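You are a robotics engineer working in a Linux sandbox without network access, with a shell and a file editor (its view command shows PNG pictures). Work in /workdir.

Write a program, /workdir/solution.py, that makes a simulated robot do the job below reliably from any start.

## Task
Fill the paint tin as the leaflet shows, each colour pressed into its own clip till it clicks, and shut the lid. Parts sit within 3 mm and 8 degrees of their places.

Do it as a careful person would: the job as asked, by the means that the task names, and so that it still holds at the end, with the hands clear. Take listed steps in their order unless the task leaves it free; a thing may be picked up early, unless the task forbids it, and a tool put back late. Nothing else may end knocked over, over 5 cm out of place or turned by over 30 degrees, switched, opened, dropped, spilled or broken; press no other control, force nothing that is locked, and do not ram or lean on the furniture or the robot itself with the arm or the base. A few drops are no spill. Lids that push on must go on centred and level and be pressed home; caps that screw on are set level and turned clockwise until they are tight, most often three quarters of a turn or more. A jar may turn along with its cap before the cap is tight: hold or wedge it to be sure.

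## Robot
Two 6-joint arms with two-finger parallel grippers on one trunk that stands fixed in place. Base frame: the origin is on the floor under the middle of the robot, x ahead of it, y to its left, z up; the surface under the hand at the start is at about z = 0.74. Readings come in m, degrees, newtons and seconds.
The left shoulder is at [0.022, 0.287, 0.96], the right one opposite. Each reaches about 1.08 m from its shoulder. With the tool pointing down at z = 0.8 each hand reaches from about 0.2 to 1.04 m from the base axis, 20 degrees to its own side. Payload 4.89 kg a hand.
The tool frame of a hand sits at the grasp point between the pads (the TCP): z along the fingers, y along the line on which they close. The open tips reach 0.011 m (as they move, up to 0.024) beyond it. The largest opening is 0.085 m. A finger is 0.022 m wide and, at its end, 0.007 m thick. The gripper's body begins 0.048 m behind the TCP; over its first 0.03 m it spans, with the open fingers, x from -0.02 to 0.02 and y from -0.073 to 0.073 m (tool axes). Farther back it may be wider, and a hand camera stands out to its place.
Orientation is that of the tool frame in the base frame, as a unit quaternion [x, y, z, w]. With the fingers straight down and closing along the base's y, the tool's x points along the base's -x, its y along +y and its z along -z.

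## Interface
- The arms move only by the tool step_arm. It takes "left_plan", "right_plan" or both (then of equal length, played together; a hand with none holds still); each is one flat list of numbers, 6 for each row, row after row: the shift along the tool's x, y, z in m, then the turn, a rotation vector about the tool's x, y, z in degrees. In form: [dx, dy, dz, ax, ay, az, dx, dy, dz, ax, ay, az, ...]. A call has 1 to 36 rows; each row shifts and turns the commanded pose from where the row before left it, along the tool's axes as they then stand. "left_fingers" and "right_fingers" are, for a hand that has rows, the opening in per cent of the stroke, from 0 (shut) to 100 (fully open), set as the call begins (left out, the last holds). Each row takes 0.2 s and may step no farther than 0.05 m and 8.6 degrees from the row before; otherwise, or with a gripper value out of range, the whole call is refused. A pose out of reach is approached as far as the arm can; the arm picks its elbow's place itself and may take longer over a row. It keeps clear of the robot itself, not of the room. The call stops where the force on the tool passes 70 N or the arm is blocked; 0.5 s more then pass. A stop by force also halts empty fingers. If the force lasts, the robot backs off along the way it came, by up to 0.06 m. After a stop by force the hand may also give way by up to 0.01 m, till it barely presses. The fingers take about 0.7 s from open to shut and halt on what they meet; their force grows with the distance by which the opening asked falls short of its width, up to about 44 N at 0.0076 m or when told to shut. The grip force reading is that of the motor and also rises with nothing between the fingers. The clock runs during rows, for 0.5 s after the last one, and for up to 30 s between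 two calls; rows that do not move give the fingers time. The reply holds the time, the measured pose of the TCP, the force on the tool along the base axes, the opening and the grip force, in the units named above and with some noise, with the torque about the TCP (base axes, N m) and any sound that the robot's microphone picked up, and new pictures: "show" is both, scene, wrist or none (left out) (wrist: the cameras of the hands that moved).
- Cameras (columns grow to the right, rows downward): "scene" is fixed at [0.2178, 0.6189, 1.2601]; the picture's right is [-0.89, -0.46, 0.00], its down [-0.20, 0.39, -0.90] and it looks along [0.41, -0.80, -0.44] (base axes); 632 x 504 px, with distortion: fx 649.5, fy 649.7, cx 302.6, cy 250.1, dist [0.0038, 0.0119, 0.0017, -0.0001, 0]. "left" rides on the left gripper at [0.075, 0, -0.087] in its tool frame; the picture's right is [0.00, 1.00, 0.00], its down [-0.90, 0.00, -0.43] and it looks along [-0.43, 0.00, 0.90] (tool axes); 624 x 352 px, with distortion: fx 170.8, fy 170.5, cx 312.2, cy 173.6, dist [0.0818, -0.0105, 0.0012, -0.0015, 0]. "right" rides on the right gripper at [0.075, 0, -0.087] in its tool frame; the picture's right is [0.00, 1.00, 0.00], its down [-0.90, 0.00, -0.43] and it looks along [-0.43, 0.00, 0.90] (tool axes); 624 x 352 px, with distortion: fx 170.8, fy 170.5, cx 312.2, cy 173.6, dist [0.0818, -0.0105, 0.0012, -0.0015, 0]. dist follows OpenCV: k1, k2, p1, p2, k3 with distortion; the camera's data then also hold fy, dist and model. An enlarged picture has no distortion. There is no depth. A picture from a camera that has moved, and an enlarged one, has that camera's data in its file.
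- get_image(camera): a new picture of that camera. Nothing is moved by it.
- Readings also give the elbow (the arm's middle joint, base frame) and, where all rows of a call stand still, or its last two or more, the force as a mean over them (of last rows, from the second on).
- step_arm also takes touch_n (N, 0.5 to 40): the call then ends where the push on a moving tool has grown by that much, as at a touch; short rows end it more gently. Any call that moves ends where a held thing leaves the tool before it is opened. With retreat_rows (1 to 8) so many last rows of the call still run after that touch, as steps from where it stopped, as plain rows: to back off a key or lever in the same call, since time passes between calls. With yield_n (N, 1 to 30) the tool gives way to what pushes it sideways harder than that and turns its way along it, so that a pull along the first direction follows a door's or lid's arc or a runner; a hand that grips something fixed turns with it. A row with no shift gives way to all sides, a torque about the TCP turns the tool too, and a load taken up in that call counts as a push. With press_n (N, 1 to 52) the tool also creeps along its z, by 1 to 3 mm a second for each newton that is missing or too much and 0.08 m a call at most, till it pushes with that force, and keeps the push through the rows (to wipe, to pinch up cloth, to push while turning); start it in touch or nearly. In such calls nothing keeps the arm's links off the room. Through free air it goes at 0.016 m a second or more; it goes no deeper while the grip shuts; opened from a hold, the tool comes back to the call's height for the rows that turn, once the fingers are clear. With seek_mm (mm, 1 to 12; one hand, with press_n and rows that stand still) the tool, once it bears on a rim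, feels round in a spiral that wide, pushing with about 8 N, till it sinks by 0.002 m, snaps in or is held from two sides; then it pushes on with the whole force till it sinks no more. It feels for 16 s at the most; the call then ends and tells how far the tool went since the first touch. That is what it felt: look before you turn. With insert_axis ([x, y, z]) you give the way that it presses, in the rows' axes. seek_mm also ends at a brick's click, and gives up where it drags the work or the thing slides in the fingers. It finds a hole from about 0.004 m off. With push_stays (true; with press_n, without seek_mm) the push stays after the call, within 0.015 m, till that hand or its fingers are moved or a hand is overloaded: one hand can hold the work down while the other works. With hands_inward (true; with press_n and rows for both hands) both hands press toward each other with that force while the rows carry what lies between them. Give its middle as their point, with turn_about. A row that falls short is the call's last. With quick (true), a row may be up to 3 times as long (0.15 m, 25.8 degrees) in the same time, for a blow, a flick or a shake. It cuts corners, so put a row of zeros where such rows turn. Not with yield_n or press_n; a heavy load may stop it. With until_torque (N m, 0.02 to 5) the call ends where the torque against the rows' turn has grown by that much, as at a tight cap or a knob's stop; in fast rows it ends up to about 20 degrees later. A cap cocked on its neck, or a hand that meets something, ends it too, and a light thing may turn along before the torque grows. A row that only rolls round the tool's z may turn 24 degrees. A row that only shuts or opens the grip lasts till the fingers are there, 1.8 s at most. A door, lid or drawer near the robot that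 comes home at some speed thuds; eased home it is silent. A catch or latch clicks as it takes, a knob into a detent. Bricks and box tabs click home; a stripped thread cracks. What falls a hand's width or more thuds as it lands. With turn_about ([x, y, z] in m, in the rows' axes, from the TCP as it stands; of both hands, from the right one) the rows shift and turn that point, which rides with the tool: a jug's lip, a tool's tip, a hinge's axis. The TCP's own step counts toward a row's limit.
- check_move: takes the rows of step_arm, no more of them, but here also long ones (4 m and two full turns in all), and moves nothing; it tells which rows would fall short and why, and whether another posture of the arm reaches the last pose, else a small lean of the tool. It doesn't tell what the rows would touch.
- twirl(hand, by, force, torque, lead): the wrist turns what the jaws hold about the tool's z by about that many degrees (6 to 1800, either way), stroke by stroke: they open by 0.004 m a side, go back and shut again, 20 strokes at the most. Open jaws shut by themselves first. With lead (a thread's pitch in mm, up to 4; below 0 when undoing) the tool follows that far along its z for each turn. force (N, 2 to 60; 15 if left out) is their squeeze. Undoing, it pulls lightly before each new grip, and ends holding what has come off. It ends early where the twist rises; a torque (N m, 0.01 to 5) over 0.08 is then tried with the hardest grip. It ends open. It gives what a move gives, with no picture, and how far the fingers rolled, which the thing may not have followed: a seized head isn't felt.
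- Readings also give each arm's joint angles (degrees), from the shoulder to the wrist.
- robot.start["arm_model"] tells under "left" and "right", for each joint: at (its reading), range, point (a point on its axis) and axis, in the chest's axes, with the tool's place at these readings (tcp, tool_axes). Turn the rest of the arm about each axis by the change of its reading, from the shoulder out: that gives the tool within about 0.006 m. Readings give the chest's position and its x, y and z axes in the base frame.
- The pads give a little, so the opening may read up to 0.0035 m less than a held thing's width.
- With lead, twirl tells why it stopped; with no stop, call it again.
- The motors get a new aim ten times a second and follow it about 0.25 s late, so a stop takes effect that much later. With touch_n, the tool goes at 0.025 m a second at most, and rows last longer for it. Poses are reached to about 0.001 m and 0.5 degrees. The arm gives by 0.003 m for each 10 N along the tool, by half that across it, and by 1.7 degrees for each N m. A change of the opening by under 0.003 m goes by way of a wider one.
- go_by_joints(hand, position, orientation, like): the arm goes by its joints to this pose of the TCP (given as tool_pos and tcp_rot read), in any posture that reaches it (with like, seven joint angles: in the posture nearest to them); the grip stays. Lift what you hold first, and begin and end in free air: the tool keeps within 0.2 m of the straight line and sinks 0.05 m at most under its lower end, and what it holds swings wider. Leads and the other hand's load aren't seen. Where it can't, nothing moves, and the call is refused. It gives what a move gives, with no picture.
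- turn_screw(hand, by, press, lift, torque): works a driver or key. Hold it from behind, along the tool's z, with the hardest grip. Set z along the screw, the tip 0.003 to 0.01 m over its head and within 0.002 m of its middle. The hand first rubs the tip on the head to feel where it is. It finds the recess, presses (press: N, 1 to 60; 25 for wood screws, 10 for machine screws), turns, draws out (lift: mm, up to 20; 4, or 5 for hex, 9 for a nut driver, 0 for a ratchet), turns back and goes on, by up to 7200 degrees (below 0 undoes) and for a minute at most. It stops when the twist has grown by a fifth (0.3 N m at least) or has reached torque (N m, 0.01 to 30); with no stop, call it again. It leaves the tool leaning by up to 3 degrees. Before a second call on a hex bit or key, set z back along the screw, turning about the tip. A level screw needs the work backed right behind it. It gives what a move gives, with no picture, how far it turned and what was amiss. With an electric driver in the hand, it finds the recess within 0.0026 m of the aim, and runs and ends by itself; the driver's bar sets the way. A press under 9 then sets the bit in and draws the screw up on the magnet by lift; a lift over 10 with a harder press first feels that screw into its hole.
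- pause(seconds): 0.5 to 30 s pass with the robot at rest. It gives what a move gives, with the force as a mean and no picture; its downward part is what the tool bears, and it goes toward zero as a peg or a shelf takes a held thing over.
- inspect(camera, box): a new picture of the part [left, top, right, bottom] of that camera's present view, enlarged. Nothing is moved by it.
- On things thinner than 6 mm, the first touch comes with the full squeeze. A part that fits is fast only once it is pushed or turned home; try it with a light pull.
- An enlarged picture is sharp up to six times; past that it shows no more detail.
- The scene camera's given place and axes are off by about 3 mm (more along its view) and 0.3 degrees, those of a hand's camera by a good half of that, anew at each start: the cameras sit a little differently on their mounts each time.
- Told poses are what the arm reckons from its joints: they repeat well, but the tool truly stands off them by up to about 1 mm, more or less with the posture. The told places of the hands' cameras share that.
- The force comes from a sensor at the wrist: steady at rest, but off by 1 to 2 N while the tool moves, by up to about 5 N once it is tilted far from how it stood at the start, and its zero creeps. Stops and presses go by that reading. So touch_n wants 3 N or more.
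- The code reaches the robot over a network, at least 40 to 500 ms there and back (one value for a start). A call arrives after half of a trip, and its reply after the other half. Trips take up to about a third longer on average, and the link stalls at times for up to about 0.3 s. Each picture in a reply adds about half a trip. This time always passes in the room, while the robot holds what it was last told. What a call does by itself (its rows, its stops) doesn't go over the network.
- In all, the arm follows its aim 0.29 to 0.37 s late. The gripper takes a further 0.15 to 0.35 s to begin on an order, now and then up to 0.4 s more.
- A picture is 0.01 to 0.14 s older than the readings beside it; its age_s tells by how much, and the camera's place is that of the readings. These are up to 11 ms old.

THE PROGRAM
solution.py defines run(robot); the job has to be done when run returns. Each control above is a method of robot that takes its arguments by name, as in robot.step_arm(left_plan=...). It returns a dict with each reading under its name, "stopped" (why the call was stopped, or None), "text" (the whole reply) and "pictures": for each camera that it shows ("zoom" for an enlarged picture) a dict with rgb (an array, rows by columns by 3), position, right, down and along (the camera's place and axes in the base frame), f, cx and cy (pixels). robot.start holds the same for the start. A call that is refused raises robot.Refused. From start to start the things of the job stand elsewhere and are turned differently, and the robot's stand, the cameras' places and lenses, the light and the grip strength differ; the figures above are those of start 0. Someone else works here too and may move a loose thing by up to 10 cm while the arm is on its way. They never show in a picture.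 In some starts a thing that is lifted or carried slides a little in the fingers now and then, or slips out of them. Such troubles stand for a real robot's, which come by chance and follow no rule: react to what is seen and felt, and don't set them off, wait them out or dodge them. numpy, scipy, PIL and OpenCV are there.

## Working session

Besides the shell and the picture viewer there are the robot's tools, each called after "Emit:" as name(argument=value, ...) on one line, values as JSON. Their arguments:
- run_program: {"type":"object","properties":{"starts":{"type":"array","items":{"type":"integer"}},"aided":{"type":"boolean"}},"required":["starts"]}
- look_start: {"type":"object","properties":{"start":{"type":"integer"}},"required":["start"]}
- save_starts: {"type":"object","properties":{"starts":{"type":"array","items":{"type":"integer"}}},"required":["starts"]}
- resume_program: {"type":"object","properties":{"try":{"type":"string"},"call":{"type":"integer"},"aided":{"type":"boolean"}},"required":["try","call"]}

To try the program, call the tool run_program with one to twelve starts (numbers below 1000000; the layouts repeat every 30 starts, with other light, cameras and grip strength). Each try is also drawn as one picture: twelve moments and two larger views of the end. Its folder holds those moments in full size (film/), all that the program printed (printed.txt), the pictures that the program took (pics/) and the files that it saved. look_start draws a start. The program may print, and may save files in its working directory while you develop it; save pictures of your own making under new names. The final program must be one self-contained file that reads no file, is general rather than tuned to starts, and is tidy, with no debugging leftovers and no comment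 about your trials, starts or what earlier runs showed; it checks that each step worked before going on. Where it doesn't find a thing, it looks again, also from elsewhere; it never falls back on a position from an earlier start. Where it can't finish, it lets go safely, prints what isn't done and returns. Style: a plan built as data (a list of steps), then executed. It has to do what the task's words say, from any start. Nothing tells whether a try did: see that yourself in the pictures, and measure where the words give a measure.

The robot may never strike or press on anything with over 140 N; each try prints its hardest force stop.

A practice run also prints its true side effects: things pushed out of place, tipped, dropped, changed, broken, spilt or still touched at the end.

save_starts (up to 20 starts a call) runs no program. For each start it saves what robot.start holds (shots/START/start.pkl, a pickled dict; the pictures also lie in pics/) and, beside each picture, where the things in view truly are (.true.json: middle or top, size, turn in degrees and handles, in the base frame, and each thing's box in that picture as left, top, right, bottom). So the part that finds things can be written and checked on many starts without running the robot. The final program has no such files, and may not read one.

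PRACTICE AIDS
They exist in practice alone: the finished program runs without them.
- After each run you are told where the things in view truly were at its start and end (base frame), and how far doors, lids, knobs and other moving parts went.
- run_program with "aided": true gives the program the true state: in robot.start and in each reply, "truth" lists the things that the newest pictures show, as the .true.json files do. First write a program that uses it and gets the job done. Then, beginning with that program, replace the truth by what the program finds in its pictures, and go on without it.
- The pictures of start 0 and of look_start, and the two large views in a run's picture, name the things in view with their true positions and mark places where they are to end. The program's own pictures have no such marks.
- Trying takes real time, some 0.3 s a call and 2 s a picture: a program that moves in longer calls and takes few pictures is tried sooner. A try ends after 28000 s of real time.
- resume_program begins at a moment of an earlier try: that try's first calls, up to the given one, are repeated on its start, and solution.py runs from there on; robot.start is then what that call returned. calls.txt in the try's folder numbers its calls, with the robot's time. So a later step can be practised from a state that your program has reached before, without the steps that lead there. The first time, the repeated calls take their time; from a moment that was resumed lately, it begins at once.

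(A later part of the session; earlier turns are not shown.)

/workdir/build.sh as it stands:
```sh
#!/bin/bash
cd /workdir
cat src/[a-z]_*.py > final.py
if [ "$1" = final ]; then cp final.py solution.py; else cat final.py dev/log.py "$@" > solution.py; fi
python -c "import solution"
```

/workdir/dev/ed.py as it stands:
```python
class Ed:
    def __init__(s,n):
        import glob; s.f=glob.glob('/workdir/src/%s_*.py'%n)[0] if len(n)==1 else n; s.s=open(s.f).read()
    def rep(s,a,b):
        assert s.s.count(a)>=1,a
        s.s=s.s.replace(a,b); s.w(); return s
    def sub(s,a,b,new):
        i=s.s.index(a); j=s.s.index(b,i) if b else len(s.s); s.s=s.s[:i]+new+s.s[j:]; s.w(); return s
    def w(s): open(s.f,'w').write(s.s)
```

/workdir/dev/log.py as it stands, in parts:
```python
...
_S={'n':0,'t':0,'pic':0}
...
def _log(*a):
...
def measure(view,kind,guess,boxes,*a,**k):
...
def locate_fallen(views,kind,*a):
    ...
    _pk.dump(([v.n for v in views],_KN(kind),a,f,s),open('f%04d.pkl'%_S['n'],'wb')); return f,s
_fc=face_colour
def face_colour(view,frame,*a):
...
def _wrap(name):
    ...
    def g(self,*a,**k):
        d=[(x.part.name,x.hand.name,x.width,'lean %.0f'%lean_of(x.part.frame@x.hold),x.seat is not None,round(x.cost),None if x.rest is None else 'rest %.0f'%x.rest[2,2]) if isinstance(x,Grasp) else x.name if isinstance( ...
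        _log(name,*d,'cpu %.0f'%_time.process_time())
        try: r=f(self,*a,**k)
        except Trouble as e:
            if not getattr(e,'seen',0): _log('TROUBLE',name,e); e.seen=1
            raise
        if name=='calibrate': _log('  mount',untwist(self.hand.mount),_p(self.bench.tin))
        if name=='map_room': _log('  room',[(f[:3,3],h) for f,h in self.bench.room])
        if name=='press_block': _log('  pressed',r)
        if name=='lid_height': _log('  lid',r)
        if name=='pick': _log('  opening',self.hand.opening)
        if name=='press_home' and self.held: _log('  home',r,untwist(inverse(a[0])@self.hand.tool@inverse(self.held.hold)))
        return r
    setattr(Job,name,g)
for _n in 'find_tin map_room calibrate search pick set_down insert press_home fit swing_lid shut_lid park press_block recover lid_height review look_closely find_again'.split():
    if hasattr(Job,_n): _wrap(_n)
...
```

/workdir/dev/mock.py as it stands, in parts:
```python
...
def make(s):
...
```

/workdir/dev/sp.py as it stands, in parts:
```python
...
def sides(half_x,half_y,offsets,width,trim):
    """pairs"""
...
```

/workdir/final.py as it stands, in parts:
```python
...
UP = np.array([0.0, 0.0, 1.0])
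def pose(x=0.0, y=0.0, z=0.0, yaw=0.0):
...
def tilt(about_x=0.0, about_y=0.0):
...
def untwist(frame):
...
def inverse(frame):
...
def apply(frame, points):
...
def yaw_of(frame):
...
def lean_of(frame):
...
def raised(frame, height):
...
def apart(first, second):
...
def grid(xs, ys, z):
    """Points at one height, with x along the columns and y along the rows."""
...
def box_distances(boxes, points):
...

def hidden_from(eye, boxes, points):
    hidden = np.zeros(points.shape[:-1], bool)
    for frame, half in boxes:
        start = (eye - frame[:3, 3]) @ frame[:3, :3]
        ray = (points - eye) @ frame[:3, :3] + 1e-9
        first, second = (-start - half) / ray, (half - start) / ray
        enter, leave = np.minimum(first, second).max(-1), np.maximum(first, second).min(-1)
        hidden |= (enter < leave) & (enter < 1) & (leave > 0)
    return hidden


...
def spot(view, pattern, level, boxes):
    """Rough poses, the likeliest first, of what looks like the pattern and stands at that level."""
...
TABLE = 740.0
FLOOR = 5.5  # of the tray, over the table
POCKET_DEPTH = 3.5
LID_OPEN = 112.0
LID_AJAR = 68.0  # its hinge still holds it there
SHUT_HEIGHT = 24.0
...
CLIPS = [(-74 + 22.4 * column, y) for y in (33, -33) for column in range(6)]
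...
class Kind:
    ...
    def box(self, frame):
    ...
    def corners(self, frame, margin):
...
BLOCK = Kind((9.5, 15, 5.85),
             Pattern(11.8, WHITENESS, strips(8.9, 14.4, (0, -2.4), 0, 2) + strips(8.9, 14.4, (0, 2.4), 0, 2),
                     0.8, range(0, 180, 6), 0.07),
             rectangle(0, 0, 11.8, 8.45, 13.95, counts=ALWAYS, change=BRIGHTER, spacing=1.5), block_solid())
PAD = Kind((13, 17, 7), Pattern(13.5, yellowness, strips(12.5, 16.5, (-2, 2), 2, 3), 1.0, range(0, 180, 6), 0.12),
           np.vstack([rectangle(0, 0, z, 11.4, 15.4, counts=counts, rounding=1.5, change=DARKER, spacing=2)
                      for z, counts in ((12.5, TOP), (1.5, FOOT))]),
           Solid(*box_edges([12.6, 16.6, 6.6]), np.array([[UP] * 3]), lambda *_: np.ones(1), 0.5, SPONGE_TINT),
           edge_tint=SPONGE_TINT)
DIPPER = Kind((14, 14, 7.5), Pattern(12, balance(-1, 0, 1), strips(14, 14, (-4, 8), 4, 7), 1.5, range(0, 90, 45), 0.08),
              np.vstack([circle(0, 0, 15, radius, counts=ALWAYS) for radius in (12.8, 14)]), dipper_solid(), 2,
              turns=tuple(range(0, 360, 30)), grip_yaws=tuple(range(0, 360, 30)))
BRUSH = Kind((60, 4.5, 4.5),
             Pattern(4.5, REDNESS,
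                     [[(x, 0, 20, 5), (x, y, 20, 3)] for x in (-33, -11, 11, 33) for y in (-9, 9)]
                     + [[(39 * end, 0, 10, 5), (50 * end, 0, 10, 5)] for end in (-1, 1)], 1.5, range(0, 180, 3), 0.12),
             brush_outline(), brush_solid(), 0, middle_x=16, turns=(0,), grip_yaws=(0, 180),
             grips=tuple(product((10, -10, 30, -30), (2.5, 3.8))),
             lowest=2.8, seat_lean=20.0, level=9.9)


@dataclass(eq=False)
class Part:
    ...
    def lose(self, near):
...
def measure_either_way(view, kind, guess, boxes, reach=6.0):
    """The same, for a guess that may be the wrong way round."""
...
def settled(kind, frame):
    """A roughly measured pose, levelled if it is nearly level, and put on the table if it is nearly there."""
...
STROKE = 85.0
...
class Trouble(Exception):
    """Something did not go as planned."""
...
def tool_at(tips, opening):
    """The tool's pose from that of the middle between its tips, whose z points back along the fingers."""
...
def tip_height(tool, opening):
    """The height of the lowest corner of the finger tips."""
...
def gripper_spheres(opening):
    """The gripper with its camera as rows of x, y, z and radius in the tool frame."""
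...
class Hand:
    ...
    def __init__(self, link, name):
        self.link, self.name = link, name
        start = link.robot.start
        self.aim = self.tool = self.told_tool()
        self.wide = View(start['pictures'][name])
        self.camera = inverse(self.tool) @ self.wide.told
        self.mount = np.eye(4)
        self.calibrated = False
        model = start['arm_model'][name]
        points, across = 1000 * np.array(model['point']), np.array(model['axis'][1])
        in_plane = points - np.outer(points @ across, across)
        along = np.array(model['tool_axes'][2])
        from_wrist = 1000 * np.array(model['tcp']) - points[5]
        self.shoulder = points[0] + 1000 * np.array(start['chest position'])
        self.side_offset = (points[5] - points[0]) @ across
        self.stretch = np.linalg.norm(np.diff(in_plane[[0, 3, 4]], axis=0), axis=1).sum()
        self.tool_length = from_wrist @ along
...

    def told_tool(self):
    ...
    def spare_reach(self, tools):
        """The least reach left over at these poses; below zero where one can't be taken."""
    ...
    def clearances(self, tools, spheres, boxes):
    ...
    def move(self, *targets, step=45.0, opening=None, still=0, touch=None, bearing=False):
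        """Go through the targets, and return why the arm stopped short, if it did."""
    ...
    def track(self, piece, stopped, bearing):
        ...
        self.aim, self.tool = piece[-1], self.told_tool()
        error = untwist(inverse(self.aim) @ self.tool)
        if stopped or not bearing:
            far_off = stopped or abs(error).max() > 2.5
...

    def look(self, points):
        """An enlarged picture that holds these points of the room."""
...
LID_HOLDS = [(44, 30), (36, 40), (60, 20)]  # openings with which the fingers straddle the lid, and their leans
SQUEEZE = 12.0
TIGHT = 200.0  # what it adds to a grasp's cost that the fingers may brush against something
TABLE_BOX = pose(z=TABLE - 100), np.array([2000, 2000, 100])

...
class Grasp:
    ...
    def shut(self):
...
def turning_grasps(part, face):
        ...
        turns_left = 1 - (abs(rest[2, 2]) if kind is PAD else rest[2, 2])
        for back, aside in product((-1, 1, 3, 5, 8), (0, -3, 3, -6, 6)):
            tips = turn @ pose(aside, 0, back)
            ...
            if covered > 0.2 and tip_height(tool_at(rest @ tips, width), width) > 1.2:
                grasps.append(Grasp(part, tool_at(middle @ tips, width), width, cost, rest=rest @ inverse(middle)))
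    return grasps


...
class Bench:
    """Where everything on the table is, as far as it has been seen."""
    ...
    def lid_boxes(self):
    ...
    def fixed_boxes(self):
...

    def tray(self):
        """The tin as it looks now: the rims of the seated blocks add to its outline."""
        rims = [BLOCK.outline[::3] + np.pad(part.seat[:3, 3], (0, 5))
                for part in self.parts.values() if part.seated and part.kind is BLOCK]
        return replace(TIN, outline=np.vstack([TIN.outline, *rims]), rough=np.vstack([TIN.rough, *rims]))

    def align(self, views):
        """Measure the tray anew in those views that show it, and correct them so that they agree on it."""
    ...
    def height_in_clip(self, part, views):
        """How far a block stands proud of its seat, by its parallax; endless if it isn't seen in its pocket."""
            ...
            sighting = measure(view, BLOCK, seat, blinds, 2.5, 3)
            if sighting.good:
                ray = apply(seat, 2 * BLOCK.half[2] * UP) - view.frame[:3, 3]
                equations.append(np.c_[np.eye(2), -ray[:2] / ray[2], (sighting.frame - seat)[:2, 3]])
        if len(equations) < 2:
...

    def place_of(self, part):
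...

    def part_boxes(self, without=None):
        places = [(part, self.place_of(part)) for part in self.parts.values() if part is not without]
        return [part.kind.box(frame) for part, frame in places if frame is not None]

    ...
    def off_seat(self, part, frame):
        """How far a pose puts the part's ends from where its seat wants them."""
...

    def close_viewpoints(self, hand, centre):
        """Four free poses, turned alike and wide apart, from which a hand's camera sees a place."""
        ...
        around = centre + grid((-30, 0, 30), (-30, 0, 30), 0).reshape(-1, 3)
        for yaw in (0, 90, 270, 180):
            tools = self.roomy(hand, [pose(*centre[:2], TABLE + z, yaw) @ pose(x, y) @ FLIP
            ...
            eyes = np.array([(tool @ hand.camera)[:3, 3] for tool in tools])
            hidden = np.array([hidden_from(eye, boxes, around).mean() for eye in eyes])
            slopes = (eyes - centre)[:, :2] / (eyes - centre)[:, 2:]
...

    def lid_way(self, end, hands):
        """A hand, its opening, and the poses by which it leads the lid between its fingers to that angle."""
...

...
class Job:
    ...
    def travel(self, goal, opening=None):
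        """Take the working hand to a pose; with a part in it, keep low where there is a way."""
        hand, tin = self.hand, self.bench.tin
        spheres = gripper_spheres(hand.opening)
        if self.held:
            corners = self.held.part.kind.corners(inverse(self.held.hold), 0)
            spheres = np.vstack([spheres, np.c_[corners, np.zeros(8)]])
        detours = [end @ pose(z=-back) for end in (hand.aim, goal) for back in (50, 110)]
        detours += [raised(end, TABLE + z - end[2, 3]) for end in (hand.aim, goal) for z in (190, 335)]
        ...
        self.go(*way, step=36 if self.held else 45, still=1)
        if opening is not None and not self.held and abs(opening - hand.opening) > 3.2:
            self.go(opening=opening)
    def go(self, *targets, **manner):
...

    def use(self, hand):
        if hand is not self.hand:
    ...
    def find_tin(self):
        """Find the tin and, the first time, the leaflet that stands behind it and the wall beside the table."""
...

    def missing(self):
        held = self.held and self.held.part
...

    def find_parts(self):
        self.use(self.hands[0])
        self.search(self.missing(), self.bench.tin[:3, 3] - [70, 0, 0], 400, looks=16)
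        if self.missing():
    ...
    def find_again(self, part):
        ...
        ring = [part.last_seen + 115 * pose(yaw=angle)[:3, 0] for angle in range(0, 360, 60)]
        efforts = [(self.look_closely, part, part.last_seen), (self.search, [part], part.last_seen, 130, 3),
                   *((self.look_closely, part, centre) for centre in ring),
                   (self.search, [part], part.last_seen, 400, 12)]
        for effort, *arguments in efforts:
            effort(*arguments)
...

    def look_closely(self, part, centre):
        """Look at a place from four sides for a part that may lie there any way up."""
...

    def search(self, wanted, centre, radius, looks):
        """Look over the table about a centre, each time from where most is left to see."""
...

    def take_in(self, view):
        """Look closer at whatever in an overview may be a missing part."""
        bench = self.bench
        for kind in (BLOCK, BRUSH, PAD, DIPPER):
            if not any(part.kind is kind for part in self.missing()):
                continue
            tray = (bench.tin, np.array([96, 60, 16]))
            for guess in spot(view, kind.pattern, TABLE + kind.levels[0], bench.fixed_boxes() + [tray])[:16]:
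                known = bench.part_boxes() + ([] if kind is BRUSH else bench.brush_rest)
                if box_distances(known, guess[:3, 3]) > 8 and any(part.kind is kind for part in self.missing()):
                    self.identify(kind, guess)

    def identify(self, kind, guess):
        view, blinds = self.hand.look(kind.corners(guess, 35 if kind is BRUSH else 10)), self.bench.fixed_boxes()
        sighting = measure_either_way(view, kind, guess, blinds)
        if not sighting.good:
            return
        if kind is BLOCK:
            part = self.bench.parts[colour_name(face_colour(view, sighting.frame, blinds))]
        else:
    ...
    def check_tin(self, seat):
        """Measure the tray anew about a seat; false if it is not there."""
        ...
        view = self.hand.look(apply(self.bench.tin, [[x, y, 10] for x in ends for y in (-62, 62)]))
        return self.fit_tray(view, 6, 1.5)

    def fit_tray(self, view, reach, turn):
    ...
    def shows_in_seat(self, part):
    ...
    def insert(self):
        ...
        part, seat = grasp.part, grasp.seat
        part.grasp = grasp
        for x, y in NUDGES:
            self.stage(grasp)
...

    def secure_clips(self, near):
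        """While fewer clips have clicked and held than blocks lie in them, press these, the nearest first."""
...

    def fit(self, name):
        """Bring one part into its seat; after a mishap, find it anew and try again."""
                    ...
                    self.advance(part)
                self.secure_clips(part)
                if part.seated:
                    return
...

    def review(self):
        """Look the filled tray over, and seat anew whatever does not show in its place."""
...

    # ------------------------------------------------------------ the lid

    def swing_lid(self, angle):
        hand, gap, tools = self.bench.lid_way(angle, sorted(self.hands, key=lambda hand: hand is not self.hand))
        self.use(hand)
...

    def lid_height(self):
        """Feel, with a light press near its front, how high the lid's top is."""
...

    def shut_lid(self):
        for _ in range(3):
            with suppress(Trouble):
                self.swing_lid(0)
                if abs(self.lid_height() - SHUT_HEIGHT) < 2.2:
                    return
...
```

```bash
cd /workdir/dev && cat > /tmp/e.py <<'E'
from ed import Ed
d=Ed('d')
d.rep("self.aim = self.tool = self.told_tool()","self.aim = self.tool = self.earlier = self.told_tool()")
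d.rep('''        error = untwist(inverse(self.aim) @ self.tool)
''','''        row = np.argmin([np.linalg.norm(tool - self.tool) for tool in piece])
        self.earlier = piece[max(row - 3, 0)]  # the arm runs on by so many rows before it notices a loss
        error = untwist(inverse(self.aim) @ self.tool)
''')
e=Ed('e')
e.sub("        for back, aside in product(","                grasps.append(Grasp(part, tool_at(middle @ tips",'''        for back, aside in product((-2, -0.5, 1, 3, 5, 8), (0, -3, 3, -6, 6)):
            tips = turn @ pose(aside, 0, back)
            x, _, z = apply(inverse(tips), body * UP if radial else body).T
            covered, depth = np.mean((abs(x) < 11) & (z > 0)), z[abs(x) < 11].max()
            cost = (150 * turns_left + rest[2, 3] + 5 * askew + abs(aside) / 3
                    + 100 * max(0.5 - covered, 0) + 18 * max(7.2 - depth, 0))
            if covered > 0.2 and depth > 3 and tip_height(tool_at(rest @ tips, width), width) > 1.2:
''')
e.sub("    def part_boxes(self, without=None):","        return [part.kind.box(frame)",'''    def part_boxes(self, without=None, kinds=KINDS):
        places = [(part, self.place_of(part)) for part in self.parts.values()
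                  if part is not without and part.kind in kinds]
''')
e.rep('''        rims = [BLOCK.outline[::3] + np.pad(part.seat[:3, 3], (0, 5))
                for part in self.parts.values() if part.seated and part.kind is BLOCK]
''','''        rims = [BLOCK.outline[::3] + np.pad(part.seat[:3, 3], (0, 5)) for part in self.seated_blocks()]
''')
e.rep('''    def tray(self):''','''    def seated_blocks(self):
        return [part for part in self.parts.values() if part.seated and part.kind is BLOCK]

    def tray(self):''')
e.sub("    def close_viewpoints(self, hand, centre):","        for yaw in (0, 90, 270, 180):",'''    def close_viewpoints(self, hand, points):
        """Four free poses, turned alike and wide apart, from which a hand's camera sees some points."""
        boxes, centre, options = self.fixed_boxes(), points.mean(0), [(0, [])]
''')
e.rep("hidden_from(eye, boxes, around)","hidden_from(eye, boxes, points)")
e.rep('''    def lid_way(self, end, hands):''','''    def pressing_pose(self, point, hands):
        """A hand, and its pose with the lowest edge of its finger tips on a point."""
        for lean, hand, yaw in product((0, 10, -10, 20, -20), hands, (0, 180, 90, 270)):
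            tips = pose(*point, yaw_of(self.tin) + yaw) @ tilt(about_y=lean) @ pose(-11 * np.sign(lean))
            tools = [raised(tool_at(tips, PRESS_OPENING), height) for height in (0, 12, 35)]
            room = hand.clearances(tools[1:], gripper_spheres(PRESS_OPENING), self.room + self.lid_boxes()).min()
            if room > 6 and hand.spare_reach(tools) > 3:
                return hand, tools[0]
        raise Trouble('no hand can press there')

    def lid_way(self, end, hands):''')
e.rep("SQUEEZE = 12.0\n","SQUEEZE = 12.0\nPRESS_OPENING = 8.0\n")
c=Ed('c')
c.rep("level=9.9)\n","level=9.9)\nKINDS = (BLOCK, BRUSH, PAD, DIPPER)  # the most distinctive first\n")
f=Ed('f')
f.rep('''        hand, tin = self.hand, self.bench.tin
        spheres = gripper_spheres(hand.opening)
''','''        hand, tin = self.hand, self.bench.tin
        widening = 0 if opening is None or self.held else opening - hand.opening
        if widening < -3.2:
            self.go(opening=opening)
        spheres = gripper_spheres(hand.opening)
''')
f.rep("        if opening is not None and not self.held and abs(opening - hand.opening) > 3.2:","        if widening > 3.2:")
f.rep('''    def use(self, hand):''','''    def hands_in_turn(self):
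        return sorted(self.hands, key=lambda hand: hand is not self.hand)

    def use(self, hand):''')
f.rep("self.bench.lid_way(angle, sorted(self.hands, key=lambda hand: hand is not self.hand))","self.bench.lid_way(angle, self.hands_in_turn())")
f.sub("    def missing(self):","    def find_parts(",'''    def missing(self, kinds=KINDS):
        held = self.held and self.held.part
        return [part for part in self.bench.parts.values()
                if self.bench.place_of(part) is None and part is not held and part.kind in kinds]

''')
f.sub("        efforts = [(self.look_closely","        for effort, *arguments",'''        nearby = [(self.look_closely, part, part.last_seen), (self.search, [part], part.last_seen, 130, 3)]
        efforts = [*(nearby if len(part.misses) < 3 else reversed(nearby)),
                   *((self.look_closely, part, centre) for centre in ring),
                   (self.search, [part], part.last_seen, 400, 12)]
''')
f.sub("    def look_closely(self, part, centre):","    def search(",'''    def look_around(self, points, margin):
        """Pictures of some points and a margin about them, from up to four sides."""
        views, field = [], (points + grid((-margin, margin), (-margin, margin), 0).reshape(4, 1, 3)).reshape(-1, 3)
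        for hand in self.hands_in_turn():
            for tool in [] if views else self.bench.close_viewpoints(hand, points):
                self.use(hand)
                with suppress(Trouble):
                    self.travel(tool, STROKE)
                    views.append(hand.look(field))
        self.bench.align(views)
        return views

    def look_closely(self, part, centre):
        """Look about a centre for a part that may lie there any way up."""
        bench, centre = self.bench, np.r_[centre[:2], TABLE + 15]
        views = self.look_around(centre + grid((-30, 0, 30), (-30, 0, 30), 0).reshape(-1, 3), 55)
        if part.kind is BLOCK and bench.height_in_clip(part, views) < POCKET_DEPTH - 1:
            part.seated = True
        elif len(views) > 2:
            ground = bench.fixed_boxes() + bench.brush_rest
            frame, score = locate_fallen(views, part.kind, centre, 72, ground, bench.part_boxes())
            if score > part.kind.solid.least:
                part.frame = settled(part.kind, frame)
                part.seated = part.kind is not BLOCK and bench.off_seat(part, frame) < 2.6

''')
f.sub("    def take_in(self, view):","        if kind is BLOCK:\n            part = self",'''    def take_in(self, view):
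        """Look closer at whatever in an overview may be a missing part."""
        bench = self.bench
        blinds = bench.fixed_boxes() + [(bench.tin, np.array([96, 60, 16]))]
        for rank, kind in enumerate(KINDS):
            for guess in spot(view, kind.pattern, TABLE + kind.level, blinds)[:16] if self.missing([kind]) else []:
                known = bench.part_boxes(kinds=KINDS[:rank + 1]) + ([] if kind is BRUSH else bench.brush_rest)
                if self.missing([kind]) and box_distances(known, guess[:3, 3]) > 8:
                    self.identify(kind, guess)

    def identify(self, kind, guess):
        view, blinds = self.hand.look(kind.corners(guess, 35 if kind is BRUSH else 10)), self.bench.fixed_boxes()
        sighting = measure_either_way(view, kind, guess, blinds)
        if not sighting.clear:
            return
        for other in self.bench.parts.values():
            if other.frame is not None and not other.seated and apart(other.frame, sighting.frame) < 12:
                other.lose(near=other.frame)
''')
f.sub("        return self.fit_tray(view, 6, 1.5)","        if sighting.good:\n            self.bench.tin = sighting.frame\n        return sighting.good","        sighting = measure(view, self.bench.tray(), self.bench.tin, self.blinds(), 6, 1.5)\n")
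f.rep("        part.grasp = grasp\n","")
f.sub("    def secure_clips(self, near):","    def fit(self, name):",'''    def press(self, point, force):
        """Press on a point with the finger tips; gives how far above it they came to rest."""
        hand, tool = self.bench.pressing_pose(point, self.hands_in_turn())
        self.use(hand)
        self.travel(raised(tool, 35), PRESS_OPENING)
        hand.move(raised(tool, 6), step=4, touch=5)
        hand.move(raised(tool, -10), step=0.7, touch=force, bearing=True)
        height = hand.tool[2, 3] - tool[2, 3]
        self.go(raised(tool, 35), step=12)
        return height

    def clicks_owed(self):
        """By how many the clips that were heard to take, and not to let go, fall short of the blocks in them."""
        return max(len(self.bench.seated_blocks()) - self.link.heard['snap'] + self.link.heard['pop'], 0)

    def secure_clips(self):
        """Press home each block that stands proud of its clip."""
        bench = self.bench
        for force in (10, 16, 24):
            views = self.look_around(bench.clip_tops(), 42)
            heights = {part: bench.height_in_clip(part, views) for part in bench.seated_blocks()}
            proud = [part for part, height in heights.items()
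                     if height > 0.55 and (height < np.inf or self.clicks_owed())]
            if not proud:
                self.link.heard['snap'] += self.clicks_owed()
                return
            for part in proud:
                self.press(apply(bench.place_of(part), BLOCK_TOP), force)
        for part in proud if self.clicks_owed() else []:
            part.lose(near=bench.place_of(part))

''')
f.rep("                self.secure_clips(part)\n","                if self.clicks_owed():\n                    self.secure_clips()\n")
f.sub("    def review(self):","    # ------------------------------------------------------------ the lid",'''    def not_in_place(self):
        """The parts that do not show in their seats from any side."""
        bench, doubtful = self.bench, list(self.bench.parts.values())
        tools = bench.close_viewpoints(self.hand, bench.clip_tops())
        for tool in sorted(tools, key=lambda tool: apart(tool @ self.hand.camera, bench.tin)):
            if doubtful:
                self.travel(tool, STROKE)
                if self.check_tin(pose()):
                    doubtful = [part for part in doubtful if not (part.seated and self.shows_in_seat(part))]
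        return doubtful

    def review(self):
        """Look the filled tray over, and seat anew whatever is loose or does not show in its place."""
        bench = self.bench
        for _ in range(4):
            with suppress(Trouble):
                self.secure_clips()
                doubtful = self.not_in_place()
                if not doubtful:
                    return
                self.find_tin()
                for part in doubtful if len(doubtful) < len(bench.parts) else []:
                    part.lose(near=bench.tin @ part.seat)
                    self.fit(part.name)
        raise Trouble('the tray does not look as the leaflet shows')

''')
f.sub("    def lid_height(self):","    def shut_lid(self):","")
f.rep("if abs(self.lid_height() - SHUT_HEIGHT) < 2.2:","if abs(self.press(apply(self.bench.tin, [0, -40, SHUT_HEIGHT]), 5)) < 2.2:")
f.rep('''    def shut_lid(self):
''','''    def shut_lid(self):
        """Lead the lid down, and feel with a light press near its front that it is shut."""
''')
f.rep("400, looks=16)","400, looks=24)")
e.rep('''    def tray(self):''','''    def clip_tops(self):
        return apply(self.tin, [[x, y, FLOOR] + BLOCK_TOP for x, y in CLIPS])

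    def tray(self):''')
e.rep("apply(seat, 2 * BLOCK.half[2] * UP)","apply(seat, BLOCK_TOP)")
c.rep("POCKET_DEPTH = 3.5\n","POCKET_DEPTH = 3.5\nBLOCK_TOP = 11.8 * UP\n")
l=Ed('/workdir/dev/log.py')
l.rep("if name=='press_block': _log('  pressed',r)","if name=='press': _log('  lid' if a[1]==5 else '  pressed',r+24*(a[1]==5))").rep("park press_block","park press secure_clips")
l.rep("_fc=face_colour","""_hc=Bench.height_in_clip
def _h(self,part,views):
    _S['quiet']=1; r=_hc(self,part,views); _S['quiet']=0; _log('    height',part.name,'%.2f'%r); return r
Bench.height_in_clip=_h
_fc=face_colour""").rep("    who=([","    if _S.get('quiet'): return m\n    who=([")
E
PYTHONPATH=. python /tmp/e.py && ../build.sh dev/e9.py && cat > t29.py <<'E'
from mock import *
for s in range(30):
    job=make(s); b=job.bench; out=''
    for p in b.parts.values(): p.seated=True
    for pt in b.clip_tops():
        try: h,t=b.pressing_pose(pt,job.hands); out+=h.name[0]+'%d '%round(lean_of(t))
        except Trouble: out+='XX '
    seen=[]
    for h in job.hands:
        tools=b.close_viewpoints(h,b.clip_tops())
        seen.append(int(np.sum([~hidden_from((t@h.camera)[:3,3],b.fixed_boxes(),b.clip_tops()) for t in tools],0).min()) if tools else None)
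    b.lid_angle=0; h,t=b.pressing_pose(apply(b.tin,[0,-40,24]),job.hands)
    print(s,out.replace('r0 ',''),seen,h.name[0],round(lean_of(t)),end=' | ')
E
python t29.py; echo; timeout 500 python t8.py | cut -c1-175 | awk '/tilt  *([1-9][0-9]+)/'
```

```text
0  [4, 4] r 0 | 1  [4, 4] r 0 | 2  [4, 4] r 0 | 3  [4, 4] r 0 | 4  [4, 4] r 0 | 5  [4, 4] r 0 | 6  [4, 4] r 0 | 7  [4, 4] r 0 | 8  [4, 4] r 0 | 9  [4, 4] r 0 | 10  [4, 4] r 0 | 11  [4, 4] r 0 | 12  [4, 4] r 0 | 13  [4, 4] r 0 | 14 l10  [4, 4] r 0 | 15  [4, 4] r 0 | 16  [4, 4] r 0 | 17  [4, 4] r 0 | 18  [4, 4] r 0 | 19  [4, 4] r 0 | 20  [4, 4] r 0 | 21  [4, 4] r 0 | 22  [4, 4] r 0 | 23  [4, 4] r 0 | 24  [4, 4] r 0 | 25  [4, 4] r 0 | 26  [4, 4] r 0 | 27  [4, 4] r 0 | 28  [4, 4] r 0 | 29  [4, 4] r 0 | 
 0 pad     at [ 37. -75.  13.] tilt  90: [r10 w34 steep 45 cost 67 rest -1] ->122 [r10 w34 steep 0 cost 4 seat] 1s
 2 red     at [ 215. -185.   10.] tilt  90: [l10 w30 steep 45 cost 55 rest 1] ->45 [r10 w30 steep 0 cost 2 seat] 0s
 7 orange  at [13. 20. 18.] tilt  90: [r10 w30 steep 15 cost 190 rest 0] ->152 [l10 w30 steep 45 cost 55 rest 1] ->6 [r10 w30 steep 0 cost 2 seat] 5s
11 dipper  at [ 30. -65.  16.] tilt  68: [r10 w28 steep 38 cost 37 rest 1] ->83 [r10 w28 steep 0 cost 3 seat] 1s
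13 blue    at [46. 38. 16.] tilt 180: [r10 w19 steep 45 cost 270 rest 0] ->151 [r10 w19 steep 45 cost 50 rest 1] ->6 [r10 w30 steep 0 cost 3 seat] 2s
14 red     at [  70. -324.   10.] tilt  90: [r10 w30 steep 45 cost 55 rest 1] ->54 [r10 w30 steep 0 cost 3 seat] 0s
20 red     at [39. 28. 21.] tilt  90: [r4 w19 steep 45 cost 163 rest 1] ->153 [r10 w30 steep 0 cost 0 seat] 1s
23 black   at [10. -1. 18.] tilt 161: [r10 w30 steep 29 cost 231 rest 0] ->143 [r10 w30 steep 45 cost 55 rest 1] ->6 [r10 w30 steep 0 cost 20 seat] 1s
26 dipper  at [ 28. -83.  10.] tilt 180: [r10 w28 steep 45 cost 557 rest 0] ->81 [r10 w28 steep 45 cost 69 rest 1] ->25 [r10 w28 steep 0 cost 4 seat] 11s
29 red     at [134. -38.   6.] tilt 180: [r10 w19 steep 45 cost 209 rest 0] ->34 [r10 w19 steep 45 cost 50 rest 1] ->6 [r10 w30 steep 0 cost 2 seat] 1s
30 tan     at [178.  35.   6.] tilt 180: [r10 w19 steep 45 cost 209 rest 0] ->44 [r10 w19 steep 45 cost 50 rest 1] ->26 [r10 w30 steep 0 cost 2 seat] 1s
31 green   at [33. 30. 18.] tilt  90: [r10 w30 steep 0 cost 188 rest 0] ->113 [r10 w30 steep 45 cost 93 rest 1] ->19 [r10 w30 steep 0 cost 2 seat] 4s
33 grey    at [-0. -3. 21.] tilt  90: [r10 w19 steep 0 cost 173 rest 0] ->144 [r10 w19 steep 45 cost 57 rest 1] ->19 [r10 w30 steep 0 cost 2 seat] 2s
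34 purple  at [-59.  -5.  18.] tilt 164: [r10 w19 steep 31 cost 257 rest 0] ->109 [r10 w19 steep 45 cost 60 rest 1] ->6 [r10 w30 steep 0 cost 2 seat] 2s
```

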